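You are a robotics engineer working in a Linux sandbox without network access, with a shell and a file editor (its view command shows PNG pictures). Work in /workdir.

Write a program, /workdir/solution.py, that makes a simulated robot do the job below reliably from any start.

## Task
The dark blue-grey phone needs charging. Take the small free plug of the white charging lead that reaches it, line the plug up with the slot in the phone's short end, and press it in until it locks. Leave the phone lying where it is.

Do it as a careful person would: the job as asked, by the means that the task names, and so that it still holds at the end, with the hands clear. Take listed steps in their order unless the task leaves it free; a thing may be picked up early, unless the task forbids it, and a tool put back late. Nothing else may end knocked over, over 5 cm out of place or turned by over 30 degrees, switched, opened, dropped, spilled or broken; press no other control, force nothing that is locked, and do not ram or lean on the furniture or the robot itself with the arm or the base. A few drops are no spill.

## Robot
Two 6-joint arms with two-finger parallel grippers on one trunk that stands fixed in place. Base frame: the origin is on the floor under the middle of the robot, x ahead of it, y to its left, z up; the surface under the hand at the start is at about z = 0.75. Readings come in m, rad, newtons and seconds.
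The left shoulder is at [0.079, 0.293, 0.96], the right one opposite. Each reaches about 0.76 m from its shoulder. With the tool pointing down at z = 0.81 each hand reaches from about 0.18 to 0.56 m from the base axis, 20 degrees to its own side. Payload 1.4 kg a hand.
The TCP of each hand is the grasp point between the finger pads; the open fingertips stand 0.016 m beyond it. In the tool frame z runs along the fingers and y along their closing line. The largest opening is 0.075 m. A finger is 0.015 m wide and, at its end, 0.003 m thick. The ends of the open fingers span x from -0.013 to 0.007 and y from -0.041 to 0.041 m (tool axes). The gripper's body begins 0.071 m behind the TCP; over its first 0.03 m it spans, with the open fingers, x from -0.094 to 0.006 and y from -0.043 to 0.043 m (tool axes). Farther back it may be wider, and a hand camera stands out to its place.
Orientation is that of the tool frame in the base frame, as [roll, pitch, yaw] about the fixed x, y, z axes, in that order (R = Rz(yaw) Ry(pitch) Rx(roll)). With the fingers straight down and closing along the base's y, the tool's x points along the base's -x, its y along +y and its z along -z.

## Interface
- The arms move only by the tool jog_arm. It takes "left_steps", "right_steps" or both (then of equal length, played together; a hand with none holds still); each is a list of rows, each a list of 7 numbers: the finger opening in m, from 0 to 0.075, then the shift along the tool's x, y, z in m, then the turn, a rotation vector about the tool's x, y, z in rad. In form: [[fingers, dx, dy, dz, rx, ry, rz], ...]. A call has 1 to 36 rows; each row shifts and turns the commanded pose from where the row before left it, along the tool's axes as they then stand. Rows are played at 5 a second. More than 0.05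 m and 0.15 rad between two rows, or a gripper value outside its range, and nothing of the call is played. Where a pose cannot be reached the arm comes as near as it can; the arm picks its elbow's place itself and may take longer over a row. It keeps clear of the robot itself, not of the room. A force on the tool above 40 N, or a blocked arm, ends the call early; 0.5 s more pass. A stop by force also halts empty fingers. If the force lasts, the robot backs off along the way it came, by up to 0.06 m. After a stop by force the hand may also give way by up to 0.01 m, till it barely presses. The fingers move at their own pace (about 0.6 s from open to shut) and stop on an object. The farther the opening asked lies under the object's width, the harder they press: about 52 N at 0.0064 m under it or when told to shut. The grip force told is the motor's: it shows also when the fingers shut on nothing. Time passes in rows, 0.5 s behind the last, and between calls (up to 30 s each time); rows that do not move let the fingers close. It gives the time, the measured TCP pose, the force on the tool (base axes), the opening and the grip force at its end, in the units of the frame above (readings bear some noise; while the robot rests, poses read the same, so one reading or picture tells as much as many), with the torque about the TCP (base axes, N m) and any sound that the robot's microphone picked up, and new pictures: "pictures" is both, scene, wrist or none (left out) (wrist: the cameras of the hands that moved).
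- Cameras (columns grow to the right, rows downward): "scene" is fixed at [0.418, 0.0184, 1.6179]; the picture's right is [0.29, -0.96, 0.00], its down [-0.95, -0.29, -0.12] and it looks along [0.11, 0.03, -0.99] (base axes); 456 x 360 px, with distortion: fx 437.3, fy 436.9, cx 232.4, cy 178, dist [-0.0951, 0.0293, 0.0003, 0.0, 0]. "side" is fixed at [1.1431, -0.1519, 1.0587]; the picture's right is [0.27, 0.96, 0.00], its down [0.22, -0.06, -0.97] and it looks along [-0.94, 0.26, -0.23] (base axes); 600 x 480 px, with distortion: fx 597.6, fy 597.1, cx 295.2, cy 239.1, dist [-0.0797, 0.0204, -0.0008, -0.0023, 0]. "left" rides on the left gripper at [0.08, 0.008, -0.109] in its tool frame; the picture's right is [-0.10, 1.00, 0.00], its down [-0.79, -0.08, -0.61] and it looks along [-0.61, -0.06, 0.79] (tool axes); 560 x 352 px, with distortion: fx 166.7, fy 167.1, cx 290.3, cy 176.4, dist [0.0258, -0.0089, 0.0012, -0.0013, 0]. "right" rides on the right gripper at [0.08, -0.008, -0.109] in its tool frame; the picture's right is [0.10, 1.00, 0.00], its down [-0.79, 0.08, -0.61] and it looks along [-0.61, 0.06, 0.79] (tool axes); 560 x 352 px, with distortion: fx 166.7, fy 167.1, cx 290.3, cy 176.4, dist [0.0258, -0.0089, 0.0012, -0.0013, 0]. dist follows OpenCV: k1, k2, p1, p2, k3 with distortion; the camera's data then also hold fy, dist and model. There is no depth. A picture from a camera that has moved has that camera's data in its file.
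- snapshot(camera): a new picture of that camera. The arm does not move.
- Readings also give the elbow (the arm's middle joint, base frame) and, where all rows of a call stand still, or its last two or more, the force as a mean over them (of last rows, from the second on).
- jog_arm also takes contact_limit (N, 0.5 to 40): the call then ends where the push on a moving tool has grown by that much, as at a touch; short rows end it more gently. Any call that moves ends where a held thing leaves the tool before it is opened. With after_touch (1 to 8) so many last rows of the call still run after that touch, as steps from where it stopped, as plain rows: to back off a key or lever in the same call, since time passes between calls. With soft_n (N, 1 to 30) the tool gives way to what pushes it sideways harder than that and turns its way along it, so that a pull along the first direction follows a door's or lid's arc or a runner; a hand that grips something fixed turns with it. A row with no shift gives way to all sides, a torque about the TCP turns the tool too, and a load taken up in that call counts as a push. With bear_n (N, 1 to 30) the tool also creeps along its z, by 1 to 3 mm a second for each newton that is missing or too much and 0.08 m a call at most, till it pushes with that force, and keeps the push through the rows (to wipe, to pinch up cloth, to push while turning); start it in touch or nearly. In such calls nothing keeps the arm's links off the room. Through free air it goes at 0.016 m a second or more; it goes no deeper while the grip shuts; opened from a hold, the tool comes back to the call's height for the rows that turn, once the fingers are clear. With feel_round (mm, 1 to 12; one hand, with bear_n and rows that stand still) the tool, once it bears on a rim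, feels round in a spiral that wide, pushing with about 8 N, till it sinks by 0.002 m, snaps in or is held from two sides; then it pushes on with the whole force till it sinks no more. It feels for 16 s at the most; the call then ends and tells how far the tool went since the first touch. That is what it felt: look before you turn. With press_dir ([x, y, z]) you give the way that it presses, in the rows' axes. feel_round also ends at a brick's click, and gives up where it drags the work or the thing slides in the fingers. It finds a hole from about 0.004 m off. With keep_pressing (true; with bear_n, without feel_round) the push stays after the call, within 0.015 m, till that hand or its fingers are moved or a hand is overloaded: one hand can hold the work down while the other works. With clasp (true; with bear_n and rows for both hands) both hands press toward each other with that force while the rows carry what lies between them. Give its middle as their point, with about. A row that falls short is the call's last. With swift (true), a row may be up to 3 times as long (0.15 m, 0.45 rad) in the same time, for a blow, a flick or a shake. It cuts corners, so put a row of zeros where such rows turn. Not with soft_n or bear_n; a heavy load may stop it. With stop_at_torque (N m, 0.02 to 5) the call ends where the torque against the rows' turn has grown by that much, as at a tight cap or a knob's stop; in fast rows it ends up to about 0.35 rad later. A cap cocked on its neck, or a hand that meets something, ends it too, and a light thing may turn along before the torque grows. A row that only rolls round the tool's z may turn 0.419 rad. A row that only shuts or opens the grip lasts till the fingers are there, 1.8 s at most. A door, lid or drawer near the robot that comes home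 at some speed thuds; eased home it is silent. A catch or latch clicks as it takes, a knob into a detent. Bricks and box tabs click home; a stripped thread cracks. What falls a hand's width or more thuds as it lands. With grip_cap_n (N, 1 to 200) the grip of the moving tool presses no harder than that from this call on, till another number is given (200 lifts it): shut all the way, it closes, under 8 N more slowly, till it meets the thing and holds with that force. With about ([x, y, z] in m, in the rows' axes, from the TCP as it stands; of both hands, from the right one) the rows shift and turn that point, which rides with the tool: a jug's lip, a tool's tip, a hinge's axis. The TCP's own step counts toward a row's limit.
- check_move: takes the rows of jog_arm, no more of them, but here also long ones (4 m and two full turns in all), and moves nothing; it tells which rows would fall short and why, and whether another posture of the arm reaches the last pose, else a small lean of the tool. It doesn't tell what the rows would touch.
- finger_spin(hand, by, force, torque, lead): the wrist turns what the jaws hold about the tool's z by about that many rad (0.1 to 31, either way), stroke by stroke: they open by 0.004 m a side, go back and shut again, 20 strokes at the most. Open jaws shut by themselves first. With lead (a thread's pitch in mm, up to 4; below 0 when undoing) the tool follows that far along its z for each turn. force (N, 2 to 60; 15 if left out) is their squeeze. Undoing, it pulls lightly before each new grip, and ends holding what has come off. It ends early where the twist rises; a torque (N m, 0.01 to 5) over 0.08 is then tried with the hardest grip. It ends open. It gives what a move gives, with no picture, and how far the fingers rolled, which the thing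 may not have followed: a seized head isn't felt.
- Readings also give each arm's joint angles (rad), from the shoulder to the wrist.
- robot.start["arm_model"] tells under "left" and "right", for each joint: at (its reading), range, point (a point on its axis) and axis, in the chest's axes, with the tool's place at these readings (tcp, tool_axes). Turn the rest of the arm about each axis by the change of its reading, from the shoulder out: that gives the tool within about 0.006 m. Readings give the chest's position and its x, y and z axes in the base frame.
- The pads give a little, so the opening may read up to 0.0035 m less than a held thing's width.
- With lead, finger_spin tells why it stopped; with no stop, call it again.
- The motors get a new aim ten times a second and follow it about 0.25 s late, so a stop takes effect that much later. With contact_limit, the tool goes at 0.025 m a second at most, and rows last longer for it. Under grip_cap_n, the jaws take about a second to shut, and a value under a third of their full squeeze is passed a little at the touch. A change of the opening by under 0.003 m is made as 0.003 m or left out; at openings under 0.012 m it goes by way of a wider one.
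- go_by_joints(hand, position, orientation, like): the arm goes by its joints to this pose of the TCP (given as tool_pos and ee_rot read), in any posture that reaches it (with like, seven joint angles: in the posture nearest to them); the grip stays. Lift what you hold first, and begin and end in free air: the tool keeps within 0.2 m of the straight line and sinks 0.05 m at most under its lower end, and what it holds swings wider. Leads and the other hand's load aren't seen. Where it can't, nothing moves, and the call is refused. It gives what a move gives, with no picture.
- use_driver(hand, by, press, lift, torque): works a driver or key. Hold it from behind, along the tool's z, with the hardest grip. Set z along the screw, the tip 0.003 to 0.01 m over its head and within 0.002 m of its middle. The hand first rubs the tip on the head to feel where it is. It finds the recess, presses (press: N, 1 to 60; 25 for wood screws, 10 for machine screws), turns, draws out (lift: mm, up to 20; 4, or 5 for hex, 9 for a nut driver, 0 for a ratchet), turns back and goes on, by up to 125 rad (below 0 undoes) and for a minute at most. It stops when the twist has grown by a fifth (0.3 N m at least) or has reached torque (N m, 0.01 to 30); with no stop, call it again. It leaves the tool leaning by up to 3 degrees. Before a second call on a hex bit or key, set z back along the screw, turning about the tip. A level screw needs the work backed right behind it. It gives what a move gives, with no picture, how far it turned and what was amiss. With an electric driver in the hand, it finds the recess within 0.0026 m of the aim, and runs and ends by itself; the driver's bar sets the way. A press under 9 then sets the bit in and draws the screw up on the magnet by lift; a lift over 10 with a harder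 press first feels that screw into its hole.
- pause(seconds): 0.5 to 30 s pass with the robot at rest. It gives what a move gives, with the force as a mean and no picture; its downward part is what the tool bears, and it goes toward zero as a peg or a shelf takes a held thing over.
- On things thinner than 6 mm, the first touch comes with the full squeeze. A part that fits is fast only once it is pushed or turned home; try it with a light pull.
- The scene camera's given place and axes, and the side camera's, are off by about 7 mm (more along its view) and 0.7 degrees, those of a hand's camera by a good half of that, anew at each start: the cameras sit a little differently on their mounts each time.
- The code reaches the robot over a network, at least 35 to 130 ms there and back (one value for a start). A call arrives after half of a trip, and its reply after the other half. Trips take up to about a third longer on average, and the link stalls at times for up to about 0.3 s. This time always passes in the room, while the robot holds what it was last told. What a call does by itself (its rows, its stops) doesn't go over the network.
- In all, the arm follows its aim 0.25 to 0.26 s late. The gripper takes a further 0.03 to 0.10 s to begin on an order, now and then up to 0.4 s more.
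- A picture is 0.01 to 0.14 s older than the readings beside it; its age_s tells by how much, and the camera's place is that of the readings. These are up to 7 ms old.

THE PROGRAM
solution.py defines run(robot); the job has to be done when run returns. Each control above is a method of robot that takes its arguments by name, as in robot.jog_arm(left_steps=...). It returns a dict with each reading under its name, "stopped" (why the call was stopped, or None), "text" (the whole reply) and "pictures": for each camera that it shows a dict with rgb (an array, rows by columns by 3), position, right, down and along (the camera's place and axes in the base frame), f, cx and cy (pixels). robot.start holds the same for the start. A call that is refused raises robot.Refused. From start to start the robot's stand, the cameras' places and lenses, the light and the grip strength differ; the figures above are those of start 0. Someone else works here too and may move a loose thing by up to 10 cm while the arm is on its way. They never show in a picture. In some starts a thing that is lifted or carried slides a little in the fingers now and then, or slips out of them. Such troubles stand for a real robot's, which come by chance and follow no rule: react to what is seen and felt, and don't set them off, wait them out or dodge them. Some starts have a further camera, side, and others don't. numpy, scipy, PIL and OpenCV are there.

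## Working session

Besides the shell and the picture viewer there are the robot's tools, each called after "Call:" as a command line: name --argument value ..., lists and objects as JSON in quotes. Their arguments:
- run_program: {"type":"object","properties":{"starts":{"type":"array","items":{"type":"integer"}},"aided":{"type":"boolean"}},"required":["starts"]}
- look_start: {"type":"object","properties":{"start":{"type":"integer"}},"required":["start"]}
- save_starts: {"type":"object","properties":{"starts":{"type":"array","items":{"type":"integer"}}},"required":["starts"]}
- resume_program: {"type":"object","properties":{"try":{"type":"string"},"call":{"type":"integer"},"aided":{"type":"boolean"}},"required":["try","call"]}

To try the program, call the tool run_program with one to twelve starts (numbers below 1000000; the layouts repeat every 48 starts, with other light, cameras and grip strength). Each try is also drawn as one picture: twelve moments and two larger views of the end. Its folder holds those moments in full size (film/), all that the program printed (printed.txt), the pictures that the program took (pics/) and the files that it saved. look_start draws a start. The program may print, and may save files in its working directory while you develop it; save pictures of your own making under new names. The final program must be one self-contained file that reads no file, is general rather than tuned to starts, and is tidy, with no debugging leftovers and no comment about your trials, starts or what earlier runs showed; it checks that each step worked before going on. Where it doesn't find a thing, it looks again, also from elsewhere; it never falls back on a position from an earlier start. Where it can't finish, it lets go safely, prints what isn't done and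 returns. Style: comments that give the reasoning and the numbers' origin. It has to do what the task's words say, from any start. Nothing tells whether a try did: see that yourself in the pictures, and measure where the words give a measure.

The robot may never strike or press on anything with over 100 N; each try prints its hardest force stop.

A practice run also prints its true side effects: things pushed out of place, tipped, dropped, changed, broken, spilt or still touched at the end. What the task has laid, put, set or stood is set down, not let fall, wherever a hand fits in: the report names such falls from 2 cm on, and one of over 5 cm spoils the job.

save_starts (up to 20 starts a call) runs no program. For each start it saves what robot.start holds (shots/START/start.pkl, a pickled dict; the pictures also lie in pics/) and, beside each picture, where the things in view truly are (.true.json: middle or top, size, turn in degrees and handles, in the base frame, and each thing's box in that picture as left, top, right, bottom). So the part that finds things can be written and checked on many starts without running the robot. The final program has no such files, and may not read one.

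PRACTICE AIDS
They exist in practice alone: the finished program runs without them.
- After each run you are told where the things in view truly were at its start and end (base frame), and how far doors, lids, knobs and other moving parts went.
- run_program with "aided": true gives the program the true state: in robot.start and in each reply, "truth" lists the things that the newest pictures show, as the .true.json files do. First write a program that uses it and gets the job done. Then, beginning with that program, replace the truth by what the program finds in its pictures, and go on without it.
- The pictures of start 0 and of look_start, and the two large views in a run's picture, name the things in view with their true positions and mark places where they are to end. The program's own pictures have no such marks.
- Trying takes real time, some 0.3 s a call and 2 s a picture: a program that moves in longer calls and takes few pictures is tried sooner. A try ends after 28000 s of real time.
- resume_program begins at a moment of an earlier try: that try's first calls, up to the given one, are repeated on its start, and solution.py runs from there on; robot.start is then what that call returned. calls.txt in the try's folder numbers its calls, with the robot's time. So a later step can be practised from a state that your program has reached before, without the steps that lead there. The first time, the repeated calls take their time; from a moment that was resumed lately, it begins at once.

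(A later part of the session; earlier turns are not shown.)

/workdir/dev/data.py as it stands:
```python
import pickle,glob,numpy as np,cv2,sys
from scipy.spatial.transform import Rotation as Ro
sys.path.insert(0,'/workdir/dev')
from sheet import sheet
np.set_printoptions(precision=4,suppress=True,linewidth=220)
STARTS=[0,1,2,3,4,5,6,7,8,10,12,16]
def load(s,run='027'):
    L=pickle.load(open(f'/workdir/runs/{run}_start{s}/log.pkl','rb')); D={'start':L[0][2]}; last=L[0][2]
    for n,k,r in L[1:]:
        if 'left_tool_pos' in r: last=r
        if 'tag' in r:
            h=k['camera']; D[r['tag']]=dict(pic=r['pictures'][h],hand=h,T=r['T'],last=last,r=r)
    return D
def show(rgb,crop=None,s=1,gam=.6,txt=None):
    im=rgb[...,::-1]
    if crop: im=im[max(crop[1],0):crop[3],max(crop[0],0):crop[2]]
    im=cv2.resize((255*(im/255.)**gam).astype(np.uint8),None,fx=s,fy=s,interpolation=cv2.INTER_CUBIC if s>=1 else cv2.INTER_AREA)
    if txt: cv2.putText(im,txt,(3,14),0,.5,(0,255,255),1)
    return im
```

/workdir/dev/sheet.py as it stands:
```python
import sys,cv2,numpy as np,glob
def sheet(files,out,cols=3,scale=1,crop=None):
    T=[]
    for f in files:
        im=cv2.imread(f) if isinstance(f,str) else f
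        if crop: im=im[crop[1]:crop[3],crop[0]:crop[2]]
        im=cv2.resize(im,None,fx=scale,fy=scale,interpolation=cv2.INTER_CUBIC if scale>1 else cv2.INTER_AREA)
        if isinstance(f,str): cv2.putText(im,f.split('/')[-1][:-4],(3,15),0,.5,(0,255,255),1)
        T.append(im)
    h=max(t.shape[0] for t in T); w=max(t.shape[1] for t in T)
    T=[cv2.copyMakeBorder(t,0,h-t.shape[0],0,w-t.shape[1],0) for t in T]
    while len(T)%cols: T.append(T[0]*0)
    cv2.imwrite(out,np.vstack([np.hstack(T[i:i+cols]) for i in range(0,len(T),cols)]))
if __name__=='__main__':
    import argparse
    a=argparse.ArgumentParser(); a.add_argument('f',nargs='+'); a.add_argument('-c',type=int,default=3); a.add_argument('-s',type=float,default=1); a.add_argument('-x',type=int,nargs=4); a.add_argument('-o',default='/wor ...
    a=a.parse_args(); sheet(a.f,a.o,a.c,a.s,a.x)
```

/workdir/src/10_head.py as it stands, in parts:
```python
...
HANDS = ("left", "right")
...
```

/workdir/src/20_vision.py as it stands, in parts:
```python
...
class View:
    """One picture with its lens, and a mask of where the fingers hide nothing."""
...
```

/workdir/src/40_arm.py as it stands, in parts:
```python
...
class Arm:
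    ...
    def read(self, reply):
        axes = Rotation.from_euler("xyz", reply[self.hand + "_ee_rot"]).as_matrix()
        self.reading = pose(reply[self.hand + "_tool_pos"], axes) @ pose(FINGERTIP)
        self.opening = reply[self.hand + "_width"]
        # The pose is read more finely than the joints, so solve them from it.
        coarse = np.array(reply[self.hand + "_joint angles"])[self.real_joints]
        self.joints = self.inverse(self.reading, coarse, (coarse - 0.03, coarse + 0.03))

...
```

```bash
cd /workdir; python3 dev/sum.py 029 -p -e; cat runs/029_start7/trace.txt | cut -c1-250 | tail -6; grep -A22 '^hold_phone' runs/029_start1/trace.txt | cut -c1-260
```

```text
029_start0 ('65', '84') HO no snap Not done: the plug slid past the slot | low | stops
      61(-0.8 -1.6 -1.1 y-11 p-3)e(4.5 1.2 -1.1) 62(0.2 -1.6 0.1 y-11 p1)e(6.0 1.4 -0.4) 63(0.2 -1.6 -0.2 y-11 p0)e(5.6 1.6 0.1) 64(1.2 0.4 -0.2 y-11 p0)e(6.1 3.9 0.8) 65(1.2 -0.9 -0.2 y-10 p0)e(6.4 5.1 0.0)
029_start1 ('28', '36')  no snap Not done: the fingers do not hold the phone by its sides | low | stops
     
029_start2 ('79', '107') HO SNAP  | low | stops
      62(-0.8 -4.3 -2.1 y-10 p-3)e(4.5 -1.9 -0.7) 63(-0.8 -4.3 0.1 y-10 p1)e(5.4 -2.0 1.1) 64(0.3 -1.3 0.1 y-10 p1)e(5.5 1.0 1.0) 65(0.3 -0.3 0.1 y-10 p1)e(5.9 3.2 1.0) 66(0.3 0.7 0.1 y-10 p1)e(6.2 4.4 0.4) 67(0.4 0.8 0.5 y-6 p-1)e(7.4 4.1 1.6) 68(1.5 0.2 0.2 y-1 p-2)e(4.6 15.8 -11.4) 69(0.5 0.3 -0.2 y-1 p0)e(10.6 -1.6 6.9) 70(6.5 0.4 -0.2 y0 p0)e(22.0 0.9 4.4)SNAP 71(6.5 0.2 0.5 y-1 p-1)e(15.1 -1.9 2.0)
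029_start3 ('48', '59')  no snap Not done: the plug slid past the slot | low pl0.68 pl0.68 | stops
      44(-0.9 -4.9 -1.1 y-12 p-3)e(1.9 -0.5 -2.9) 45(0.1 -4.9 0.4 y-12 p2)e(2.9 -0.5 -1.5) 46(1.2 -1.9 0.1 y-12 p1)e(2.7 2.4 -1.3) 47(1.2 -0.9 -0.2 y-12 p0)e(3.2 3.9 -1.7) 48(0.2 0.1 0.1 y-12 p1)e(3.1 5.1 -2.1)
029_start5 ('83', '104') HO SNAP  | low | stops
      66(-0.8 -5.1 -0.8 y-11 p-2)e(4.0 -2.4 -0.5) 67(0.2 -5.1 0.4 y-11 p2)e(4.6 -2.2 0.2) 68(0.2 -2.1 0.1 y-11 p1)e(4.8 0.2 0.4) 69(1.2 -1.1 0.1 y-11 p1)e(5.2 1.7 0.4) 70(0.2 -1.1 0.4 y-11 p2)e(5.7 2.3 0.5) 71(0.4 0.3 0.8 y-8 p0)e(6.8 2.5 1.3) 72(0.5 0.7 0.5 y-3 p-1)e(6.7 2.6 1.4) 73(1.5 -0.3 0.5 y-1 p-1)e(9.2 1.7 2.2) 74(6.5 0.2 -0.2 y-1 p0)e(20.6 3.2 3.8)SNAP 75(6.5 0.9 -0.5 y-2 p-1)e(13.8 -0.5 0.8)
029_start6 ('45', '56')  no snap Not done: the plug slid past the slot | low | stops
      41(-1.3 -10.1 -1.8 y-10 p-2)e(2.3 -6.1 0.2) 42(-1.3 -10.1 -0.6 y-10 p2)e(2.7 -6.9 1.2) 43(0.0 -5.2 0.1 y-10 p1)e(2.7 -2.0 1.2) 44(0.2 -1.2 -0.6 y-10 p2)e(3.1 3.7 0.7) 45(0.2 -0.2 -0.3 y-10 p3)e(3.0 5.6 0.5)
029_start7 ('3', '6') HO no snap Not done: the plug is not where it was seen | low pl0.04 | stops
     
029_start8 ('51', '60')  no snap Not done: the plug slid past the slot | low pl0.63 pl0.69 | stops
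      47(-1.3 -9.8 -1.6 y-9 p-5)e(2.8 -5.4 2.9) 48(-1.2 -9.9 -1.2 y-9 p0)e(3.9 -6.3 2.9) 49(-1.1 -7.9 -0.8 y-9 p-2)e(2.9 -3.3 3.3) 50(-0.9 -3.9 -1.8 y-9 p-2)e(2.7 1.0 3.2) 51(-0.7 0.1 -0.2 y-9 p0)e(2.7 6.0 3.9)
pick_plug left
    3 t6 l11 [68.7 24.7 76.4] l44.1 r-0.4 h-91.3 lead [  4  12 -17  11  10   5] q3 1.63 F[-8.1 4.7 1.2] w75.0 T tip [140.0 -76.5 -1.2] y-90 p0 ph [580.0 13.0 754.0] 0 90
    4 snapshot {'camera': 'left'}
      fit finger_outline 1.00 [2.9 -5.5 -5.0 1.7 1.6 2.1]
      fit phone_outline 0.81 L[-9.1 5.6 -8.0][-1.4 5.9 2.7] R[0.0 0.0 0.0][0.0 0.0 0.0] ph [577.2 -4.9] 89.7 plug [635.4 60.9][-1.3 1.9]
      fit plug_outline 0.04 L[-9.1 5.6 -8.0][-1.4 5.9 2.7] R[0.0 0.0 0.0][0.0 0.0 0.0] ph [577.2 -4.9] 89.7 plug [635.4 60.9][-1.3 1.9]
hold_phone
   19 t28 l12 [55.9 -2.0 83.7] l43.9 r0.4 h-179.4 lead [  7  13 -10   4  -6  -4] q3 1.06 F[-10.3 3.8 -0.3] w75.0 tip [-24.6 1.3 31.9] T tip [-28.6 6.7 33.4] y-12 p2 ph [527.0 -38.0 754.0] 2 90
   20 snapshot {'camera': 'left'}
      fit finger_outline 1.00 [-6.7 0.3 -5.4 -0.4 -1.7 4.1]
      fit phone_outline 1.00 L[5.7 -1.4 -1.5][0.7 -0.4 6.0] R[-5.5 -2.0 0.2][1.2 -1.7 6.0] ph [527.2 -41.1] 90.3 plug [586.4 25.9][-0.2 -1.6]
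   21 t29 l5 [53.3 -1.1 36.1] l44.2 r0.4 h179.8 lead [ 4 13 -1 -8  3  7] q3 1.18 F[-5.7 2.9 1.5] w75.0 tip [-24.4 1.9 31.9] T tip [-28.6 5.7 33.4] y-12 p2 ph [527.0 -38.0 754.0] 2 90
   22 snapshot {'camera': 'left'}
      fit phone_outline 1.00 L[5.6 -0.7 -1.4][0.7 -0.0 6.0] R[-5.5 -2.0 0.2][1.2 -1.7 6.0] ph [527.2 -41.1] 90.4 plug [586.4 25.9][-0.2 -1.6]
settle left
   23 t30 l1 [50.7 -2.0 16.6] l44.0 r0.1 h-179.9 lead [ 2 12 11 -5  2  2] q3 1.19 F[4.9 -1.0 0.4] w75.0 tip [-24.5 2.0 31.9] T tip [-28.6 5.7 33.4] y-12 p2 ph [527.0 -38.0 754.0] 2 90
   24 t31 l1 [51.6 -0.7 14.9] l43.9 r-0.1 h-179.9 lead [ 1  6 13 -7  0 -1] q3 1.19 F[1.0 -0.1 0.8] w75.0 tip [-24.5 2.0 31.9] T tip [-28.6 5.7 33.4] y-12 p2 ph [527.0 -38.0 754.0] 2 90
   25 t32 l1 [51.9 0.5 13.8] l43.8 r-0.3 h-179.8 lead [ 0  7 11 -6 -3 -6] q3 1.20 F[5.4 -1.9 0.3] w75.0 tip [-24.5 2.0 31.9] T tip [-28.6 5.7 33.4] y-12 p2 ph [527.0 -38.0 754.0] 2 90
     -> True
touch_down left
   26 t34 l7 [53.3 1.5 9.6] l43.8 r-0.4 h-179.9 lead [  1  38  10 -13  19  -3] q3 1.21 F[-6.1 3.2 6.2] w75.0 tip [-24.5 2.0 31.9] T tip [-28.6 5.7 33.4] y-12 p2 ph [527.0 -38.0 754.0] 2 90
   27 t34 l1 [53.3 1.0 11.3] l44.1 r-0.3 h-179.8 lead [ 1  3 -1  1  3 -1] q3 1.21 F[4.1 -0.9 0.7] w75.0 tip [-24.6 1.9 31.8] T tip [-28.6 5.7 33.4] y-12 p2 ph [527.0 -38.0 754.0] 2 90
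   28 t36 l4 [53.1 0.1 10.9] l44.1 r-0.1 h-179.8 lead [ 1  2 -2  6  2 -1] q3 1.21 F[-1.3 0.3 0.2] w0.0 tip [-24.6 1.9 31.8] T tip [-28.6 5.7 33.4] y-12 p2 ph [527.0 -38.0 754.0] 2 90
```

```bash
cd /workdir; grep -E '^ +(67|68|69|70|71) t' runs/029_start2/trace.txt | cut -c1-330;  grep -E '^ +(71|72|73|74) t' runs/029_start5/trace.txt | cut -c1-330
cat > dev/fric.py <<'E'
import pickle,glob,numpy as np,re,sys
np.set_printoptions(precision=1,suppress=True,linewidth=200)
for f in ('10_head','20_vision','30_world','40_arm'): exec(open(f'/workdir/src/{f}.py').read())
for d in sorted(glob.glob('/workdir/runs/02[89]*')):
    L=pickle.load(open(d+'/log.pkl','rb')); txt=open(d+'/trace.txt').read()
    for h in HANDS:
        prev=None; P=[[[],[]] for _ in range(6)]
        for i,(n,k,r) in enumerate(L):
            if n!='jog_arm' or h+'_steps' not in k: continue
            q=np.array(r[h+'_joint angles'])[[0,1,3,4,5,6]]
            m=re.search(rf'^ +{i+1} t.*? {h[0]}\d+ \[\S+ \S+ (\S+)\].*?lead \[(.*?)\]',txt,re.M)
            if prev is not None and float(m[1])>12:
                lead=np.array(m[2].split(),float)
                for j in range(6):
                    if abs(q[j]-prev[j])>.015: P[j][int(q[j]>prev[j])].append(lead[j])
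            prev=q
        print(d[-6:],h[0],' | '.join(' '.join(f'{np.median(p):3.0f}' if p else '  .' for p in pp) for pp in P))
E
python3 dev/fric.py
```

```text
   67 t86 l3 [54.2 2.5 0.2] l42.6 r-0.0 h179.6 lead [ 17  73  11 -15  41  11] q3 0.69 F[2.6 3.6 9.8] w71.0 r3 [-85.0 5.8 3.4] l44.2 r-0.2 h-5.0 lead [  53    9   -6   38 -126    9] q3 0.82 F[-10.9 -8.6 0.7] w10.7 tip [7.4 4.1 1.6] T tip [0.4 0.8 0.5] y-6 p-1 ph [578.0 13.0 755.0] 1 90
   68 t87 l3 [54.4 2.6 -0.0] l42.6 r-0.2 h179.7 lead [ 17  73   9 -14  41   7] q3 0.69 F[1.5 3.8 10.2] w71.0 r3 [-87.9 16.0 -8.9] l42.4 r3.2 h-0.2 lead [  50  -34   38  -26 -139    2] q3 0.48 F[1.3 -7.0 -2.5] w10.7 tip [4.6 15.8 -11.4] T tip [1.5 0.2 0.2] y-1 p-2 ph [578.0 13.0 754.0] 1 90
   69 t88 l3 [52.9 3.4 0.2] l42.8 r-0.4 h179.6 lead [35 74 20 11  0 -2] q3 0.68 F[5.4 4.8 9.4] w71.0 r3 [-81.8 -1.8 8.5] l44.9 r-4.0 h-0.1 lead [  65   11    8  -20 -141   -3] q3 0.73 F[12.0 -7.1 1.6] w10.7 tip [10.6 -1.6 6.9] T tip [0.5 0.3 -0.2] y-1 p0 ph [578.0 14.0 754.0] 1 90
   70 t92 l12 [52.6 4.7 0.4] l42.7 r-0.4 h179.4 lead [ 72  72  11 -29 -91   2] q3 0.68 F[-4.7 12.0 10.6] w71.0 r12 [-70.4 0.6 6.0] l44.9 r-0.9 h0.8 lead [ 119    4  -59  -68 -282    1] q3 0.40 F[6.7 -15.7 -1.7] w10.7 tip [22.0 0.9 4.4] T tip [6.5 0.4 -0.2] y0 p0 ph [578.0 16.0 754.0] 1 90 heard: snap
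   71 t94 l8 [59.0 2.8 -1.3] l41.8 r-0.6 h179.9 lead [ 2 72 37 30 76  4] q3 0.67 F[-8.9 2.1 9.9] w71.0 r8 [-77.5 -1.8 4.3] l43.0 r-0.5 h-0.6 lead [12 -9 11 -5 -1  9] q3 0.33 F[6.4 -0.4 -2.3] w10.7 tip [15.1 -1.9 2.0] T tip [6.5 0.2 0.5] y-1 p-1 ph [578.0 16.0 754.0] 1 90
   71 t84 l3 [54.8 1.6 1.0] l42.9 r0.2 h-179.2 lead [ 18  88 -20  -5  41   0] q3 0.61 F[-3.5 4.5 11.5] w71.2 r3 [-82.6 4.0 3.9] l45.7 r-0.1 h-5.2 lead [  50    2   12    1 -141    9] q3 0.84 F[-2.9 -7.2 0.2] w10.7 tip [6.8 2.5 1.3] T tip [0.4 0.3 0.8] y-8 p0 ph [581.0 64.0 755.0] 1 90
   72 t85 l3 [55.0 1.6 0.9] l42.9 r0.1 h-179.0 lead [ 18  91 -26  -1  41  -4] q3 0.61 F[-0.3 3.3 11.0] w71.2 r3 [-82.8 2.6 4.2] l45.0 r-0.6 h-0.1 lead [  48   15  -13   18 -153   10] q3 0.60 F[-6.4 -8.0 0.2] w10.7 tip [6.7 2.6 1.4] T tip [0.5 0.7 0.5] y-3 p-1 ph [581.0 64.0 755.0] 1 90
   73 t86 l3 [54.7 1.6 1.3] l43.0 r-0.1 h-179.5 lead [37 70 29 -4  6 -1] q3 0.56 F[7.4 5.9 11.0] w71.2 r3 [-80.3 1.7 4.9] l45.2 r-0.7 h0.1 lead [  59    1  -25  -57 -151   -2] q3 0.57 F[2.9 -7.7 -1.1] w10.7 tip [9.2 1.7 2.2] T tip [1.5 -0.3 0.5] y-1 p-1 ph [581.0 65.0 754.0] 0 90
   74 t89 l12 [54.7 2.5 1.5] l42.9 r-0.2 h-179.5 lead [ 76  73  16 -26 -89  -2] q3 0.57 F[-0.8 12.7 11.4] w71.2 r12 [-68.8 2.8 6.2] l46.4 r-1.0 h1.5 lead [ 114  -29    2 -145 -270   12] q3 0.50 F[0.6 -17.4 -2.0] w10.7 tip [20.6 3.2 3.8] T tip [6.5 0.2 -0.2] y-1 p0 ph [581.0 68.0 754.0] 1 90 heard: snap
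start4 l  -5   4 | -12  11 |  -9   1 |  -5   9 |  -9   5 |  -5   1
start4 r  -4   6 | -16   9 |  -8   4 | -11  10 | -10   4 |  -8   6
start0 l  -3   3 | -14  14 | -12  -2 |  -2   6 |  -7   7 |  -5   5
start0 r  -4  -1 | -15  14 | -20   4 |  -6  13 |  -9  -2 |  -6  -2
start1 l   .   7 |   .  13 | -10  -1 |  -6   4 |  -6   . |  -4   4
start1 r  -4   6 |  11  16 | -21  -9 |  12  12 |  -8  12 |  -5   6
start2 l  -4   2 |  -8  13 | -11   9 |  -8   7 | -12   1 |  -5   5
start2 r  -1   4 | -14  11 |  10  11 |  -6 -11 |  -8   5 |  -5   4
start3 l   .   4 |   .  15 | -26  -2 |   1   . |  -9   . | -12   .
start3 r  -2   3 | -16  15 | -10  -2 |   2  -4 |  -4   8 |  -2   4
start5 l  -8   6 | -15  14 | -14  -6 |   0  14 |  -8   2 |  -6   4
start5 r  -4   1 | -12  13 |  -2  12 | -19  -5 |  -8   4 |  -5   8
start6 l   .   5 |   .  18 | -12  -4 |   2   6 |  -8   8 |  -6   6
start6 r  -5   3 |  -6  15 |  -5  -2 |   7   1 |  -9   8 |  -3   6
start7 l   .   4 |   .  12 | -17   . |  11   . |   .  10 |   .   5
start7 r   .   . |   .   . |   .   . |   .   . |   .   . |   .   .
start8 l   .   5 |   .  10 | -10   9 |  -4   . |  -5  11 |  -3   4
start8 r  -3   2 | -16  15 | -11 -11 |   8  -3 |  -5   7 |  -8   9
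```

```bash
cd /workdir; cat > dev/looks.py <<'E'
# looks.py RUN_start,call ... : hand/scene pictures with the estimate after the fit drawn in
import sys; sys.path.insert(0,'/workdir/dev')
from data import *
for f in ('10_head','20_vision','30_world','40_arm'): exec(open(f'/workdir/src/{f}.py').read())
T=[]
for a in sys.argv[1:]:
    run,c=a.split(','); c=int(c); L=pickle.load(open(f'/workdir/runs/{run}/log.pkl','rb')); n,k,r=L[c-1]; h=k['camera']; v=View(r['pictures'][h])
    T.append(show(v.lens['rgb'],(0,0,560,230) if h in HANDS else None,1.25,txt=a))
sheet(T,'/workdir/view/a.png',2)
E
grep -n "snapshot" runs/029_start8/trace.txt | head -4; python3 dev/looks.py 029_start7,4 028_start4,4 029_start8,4 029_start8,6
```

```text
7:    2 snapshot {'camera': 'scene'}
12:    4 snapshot {'camera': 'right'}
17:    6 snapshot {'camera': 'right'}
40:   18 snapshot {'camera': 'left'}
```

View /workdir/view/a.png

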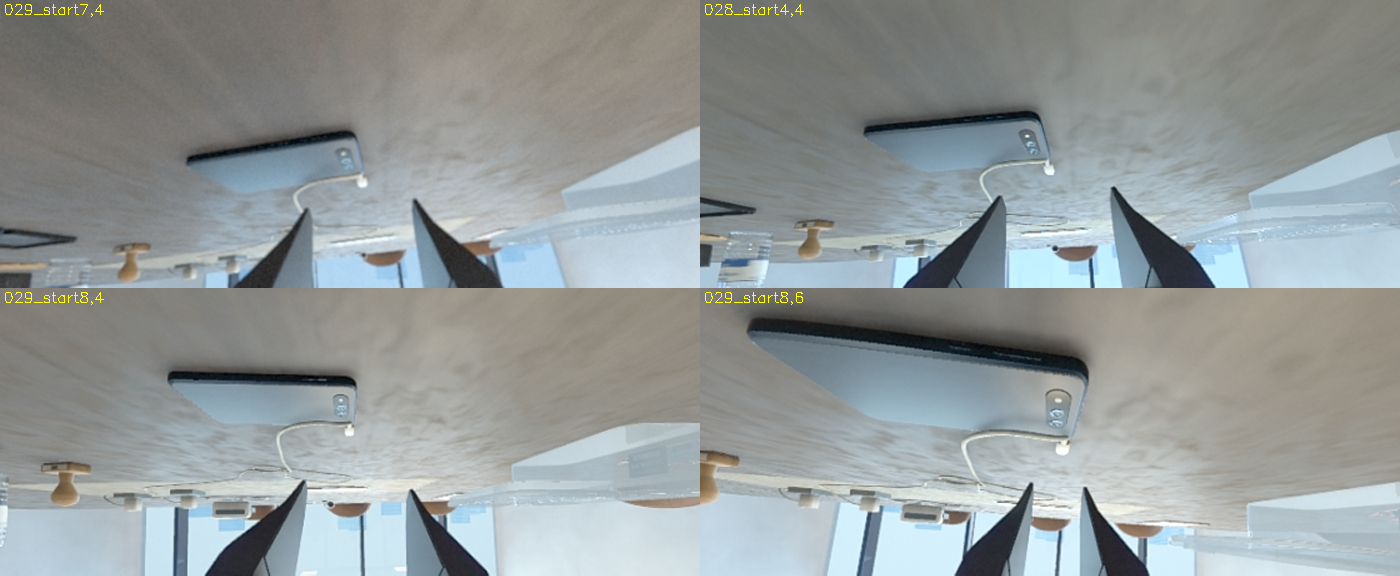

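```bash
cd /workdir/dev; python3 - <<'E'
from data import *
O=pickle.load(open('pnp.pkl','rb'))
f=lambda x:' '.join(f'{a:5.1f}' for a in np.r_[x[:3]*1e3,np.degrees(x[3:])])
for s in (2,7,12,10):
    for t in('L4','L5','L6'): x,C,q,J,qq,_=O[s,t]; print(s,t,f(x),f'{q:.2f}',qq.round(2))
L=pickle.load(open('../runs/029_start2/log.pkl','rb'))
for i in range(64,73):
    n,k,r=L[i]
    print(i+1,r['t'],r['right_joint angles'],r['right_tool_pos'],r['right_ee_rot'],r['right_elbow'],r['right_moment'])
E
for s in 1 6 8 3; do grep -E '^ +[0-9]+ t' ../runs/029_start$s/trace.txt | head -18 | sed -E 's/ lead.*F/ F/; s/ tip \[[^]]*\] T/ T/' | awk '{k=$(NF-4) $(NF-3) $(NF-1)} k!=p{print prev; print} {p=k; prev=$0}' | tail -n +3 | cut -c1-170; echo; done
```

```text
2 L4   0.0   0.1  -2.6   0.7  -1.8  -0.8 0.96 [ 0.27  1.21  0.55  1.12  0.82 -1.2 ]
2 L5   0.6   0.2  -2.6   1.1  -1.8  -0.6 0.98 [ 0.27  1.22  0.71  0.95  0.82 -1.2 ]
2 L6   0.3   0.5  -2.0   1.2  -1.6  -0.7 0.97 [ 0.27  1.25  0.73  0.91  0.82 -1.2 ]
7 L4 -29.1  18.2 -25.5   2.6   8.5   0.1 0.98 [ 0.27  1.29  0.53  1.18  0.82 -1.2 ]
7 L5  -7.9  13.4  -7.8   1.7   4.6   0.3 1.00 [ 0.27  1.24  0.68  0.96  0.82 -1.2 ]
7 L6  -7.5  13.1  -6.8   1.9   4.6   0.7 1.00 [ 0.26  1.26  0.7   0.92  0.81 -1.2 ]
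12 L4   5.5  -3.1  -5.8   1.9  -5.2  -4.7 0.97 [ 0.27  1.23  0.52  1.14  0.82 -1.2 ]
12 L5   6.4  -3.5  -4.0   2.0  -5.4  -4.9 0.99 [ 0.27  1.25  0.66  0.99  0.82 -1.2 ]
12 L6   6.0  -4.4  -4.0   2.1  -5.3  -4.8 0.98 [ 0.27  1.25  0.73  0.9   0.81 -1.2 ]
10 L4   1.0   0.5  -1.4   0.0  -3.3  -1.3 0.97 [ 0.18  1.18  0.62  1.18  0.8  -1.32]
10 L5   0.8  -0.4  -0.3   0.4  -3.3  -1.3 0.99 [ 0.18  1.2   0.77  1.    0.8  -1.32]
10 L6   0.9  -0.6   0.4   0.4  -3.5  -0.9 1.00 [ 0.18  1.23  0.75  1.    0.8  -1.33]
65 83.6 [0.255, 1.18, 0.0, 0.939, 0.705, 0.846, -1.031] [0.5744, -0.0813, 0.7652] [3.065, 0.777, -1.765] [0.3148, -0.233, 1.061] [0.07, 0.01, -0.04]
66 84.8 [0.257, 1.169, 0.0, 0.96, 0.691, 0.848, -1.031] [0.5732, -0.081, 0.7646] [3.07, 0.776, -1.761] [0.3141, -0.2329, 1.0631] [0.08, -0.03, -0.05]
67 86.0 [0.26, 1.232, 0.0, 0.817, 0.829, 0.845, -1.14] [0.5755, -0.0798, 0.7662] [3.098, 0.763, -1.66] [0.32, -0.231, 1.0477] [-0.11, -0.05, -0.11]
68 87.2 [0.26, 1.412, 0.0, 0.485, 1.122, 0.841, -1.251] [0.5668, -0.0823, 0.754] [3.018, 0.73, -1.63] [0.331, -0.228, 1.0021] [-0.19, 0.12, -0.09]
69 88.5 [0.26, 1.264, 0.0, 0.737, 0.888, 0.831, -1.253] [0.5827, -0.0768, 0.7712] [-3.094, 0.773, -1.51] [0.3229, -0.23, 1.0401] [-0.12, 0.24, -0.03]
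70 91.5 [0.276, 1.426, 0.0, 0.412, 1.098, 0.817, -1.248] [0.5812, -0.0654, 0.7687] [3.114, 0.775, -1.548] [0.331, -0.2231, 0.9982] [-0.34, 0.06, -0.04]
71 93.7 [0.272, 1.454, 0.0, 0.351, 1.133, 0.852, -1.229] [0.5835, -0.0719, 0.7672] [3.105, 0.741, -1.578] [0.3321, -0.224, 0.991] [0.05, 0.06, 0.02]
72 94.5 [0.271, 1.459, 0.0, 0.346, 1.136, 0.852, -1.229] [0.5838, -0.0734, 0.7664] [3.103, 0.742, -1.581] [0.332, -0.225, 0.9901] [-0.02, -0.08, -0.03]
73 96.1 [0.271, 1.459, 0.0, 0.346, 1.136, 0.852, -1.227] [0.5836, -0.0731, 0.7665] [3.103, 0.742, -1.581] [0.332, -0.2239, 0.99] [-0.02, -0.03, 0.0]
   17 t20 r2 [61.9 -55.1 11.3] l42.3 r-1.0 h-90.9 F[0.2 0.2 -3.7] w10.8 T tip [133.0 -71.5 9.1] y-90 p1 ph [530.0 -37.0 754.0] 0 90
   18 t25 r23 [-113.1 4.1 34.9] l44.9 r-0.1 h-10.1 F[0.4 0.8 0.1] w10.8 T tip [-28.6 6.7 33.4] y-12 p2 ph [527.0 -38.0 754.0] 2 90

   17 t21 r2 [67.6 -56.3 17.5] l43.1 r-0.1 h-91.1 F[6.1 4.6 -2.4] w10.6 T tip [137.7 -73.5 11.5] y-91 p-1 ph [530.0 -37.0 754.0] 0 90
   18 t26 r23 [-113.5 1.7 37.0] l44.7 r-0.4 h-10.1 F[-8.8 -0.1 1.9] w10.6 T tip [-29.4 -9.5 28.9] y-13 p-3 ph [524.0 -40.0 754.0] 3 90

   15 t19 r2 [66.7 -52.7 15.9] l46.6 r-0.5 h-88.7 F[-0.1 -0.5 -3.3] w10.5 T tip [136.3 -71.5 11.5] y-89 p-1 ph [480.0 13.0 754.0] 0 90
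   16 t24 r22 [-116.4 7.4 25.5] l43.9 r0.7 h-10.2 F[-2.6 0.2 -1.1] w10.5 T tip [-33.1 -4.4 22.4] y-13 p-5 ph [475.0 11.0 754.0] 2 90

   17 t21 r2 [66.7 -54.4 15.0] l46.7 r-0.8 h-90.2 F[-2.6 -2.8 -2.0] w10.7 T tip [138.7 -72.5 8.8] y-91 p0 ph [480.0 13.0 754.0] 0 90
   18 t26 r22 [-114.9 4.8 31.4] l44.3 r0.3 h-9.9 F[-5.7 0.7 -0.7] w10.7 T tip [-23.8 -3.1 23.6] y-11 p-4 ph [479.0 13.0 754.0] 0 90
```

```bash
cd /workdir; cat > solution.py <<'E'
def run(robot):
    for i in range(5):
        r=robot.pause(seconds=.5)
        t=[x for x in r['truth'] if x['name']=='phone lead plug'][0]
        print(r['t'],r['right_joint angles'],r['right_tool_pos'],r['right_wrist_force'],t['centre'],t['tilt'])
E
```

```text
(no output)
```

Call:
resume_program --try "029_start2" --call 68 --aided true

```text
start 2: the program ran to its end; ended at 93 s after 5 calls; force stops 0; side effects: phone is still touched; phone lead plug is still touched; picture: runs/030_start2/film.png
truly, at the start (base frame, m): phone lead plug middle [0.64, 0.08, 0.753], turned -90.0 degrees; phone middle [0.58, 0.013, 0.754], turned 180.0 degrees; storage box lid middle [0.737, 0.366, 0.827], turned to 182.3 degrees (shut 0.0, open 182.0)
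truly, at the end (base frame, m): phone lead plug middle [0.579, -0.075, 0.755], turned 0.0 degrees; phone middle [0.578, 0.014, 0.754], turned -179.0 degrees; phone lead middle [0.871, -0.167, 0.755]; storage box lid middle [0.737, 0.366, 0.827], turned to 182.3 degrees (shut 0.0, open 182.0); ink pad middle [0.584, -0.448, 0.757], turned -94.0 degrees; ink pad lid middle [0.66, -0.453, 0.753], turned to 179.5 degrees (shut 0.0, open 180.0); rubber stamp middle [0.8, -0.43, 0.789], turned -82.0 degrees
truly, parts that move: storage box lid turns from 0 (shut) to 182 (open) degrees: 182.3 at the start, 182.3 to 182.3 on the way, 182.3 at the end; ink pad lid turns from 0 (shut) to 180 (open) degrees: 179.5 at the start, 179.5 to 179.5 on the way, 179.5 at the end
88.3 [0.26, 1.389, 0.0, 0.482, 1.086, 0.84, -1.251] [0.5796, -0.0786, 0.7674] [6.9, -5.3, 0.6] [0.579, -0.075, 0.755] 88
89.4 [0.26, 1.389, 0.0, 0.483, 1.084, 0.84, -1.251] [0.5796, -0.0786, 0.7674] [7.6, -4.8, -0.1] [0.579, -0.075, 0.755] 88
90.5 [0.26, 1.389, 0.0, 0.483, 1.084, 0.84, -1.251] [0.5796, -0.0786, 0.7674] [6.1, -6.1, -0.3] [0.579, -0.075, 0.755] 88
91.6 [0.26, 1.389, 0.0, 0.483, 1.084, 0.84, -1.251] [0.5796, -0.0786, 0.7674] [7.7, -5.6, 0.0] [0.579, -0.075, 0.755] 88
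92.7 [0.26, 1.389, 0.0, 0.483, 1.084, 0.84, -1.251] [0.5796, -0.0785, 0.7674] [7.1, -4.8, 0.6] [0.579, -0.075, 0.755] 88
```

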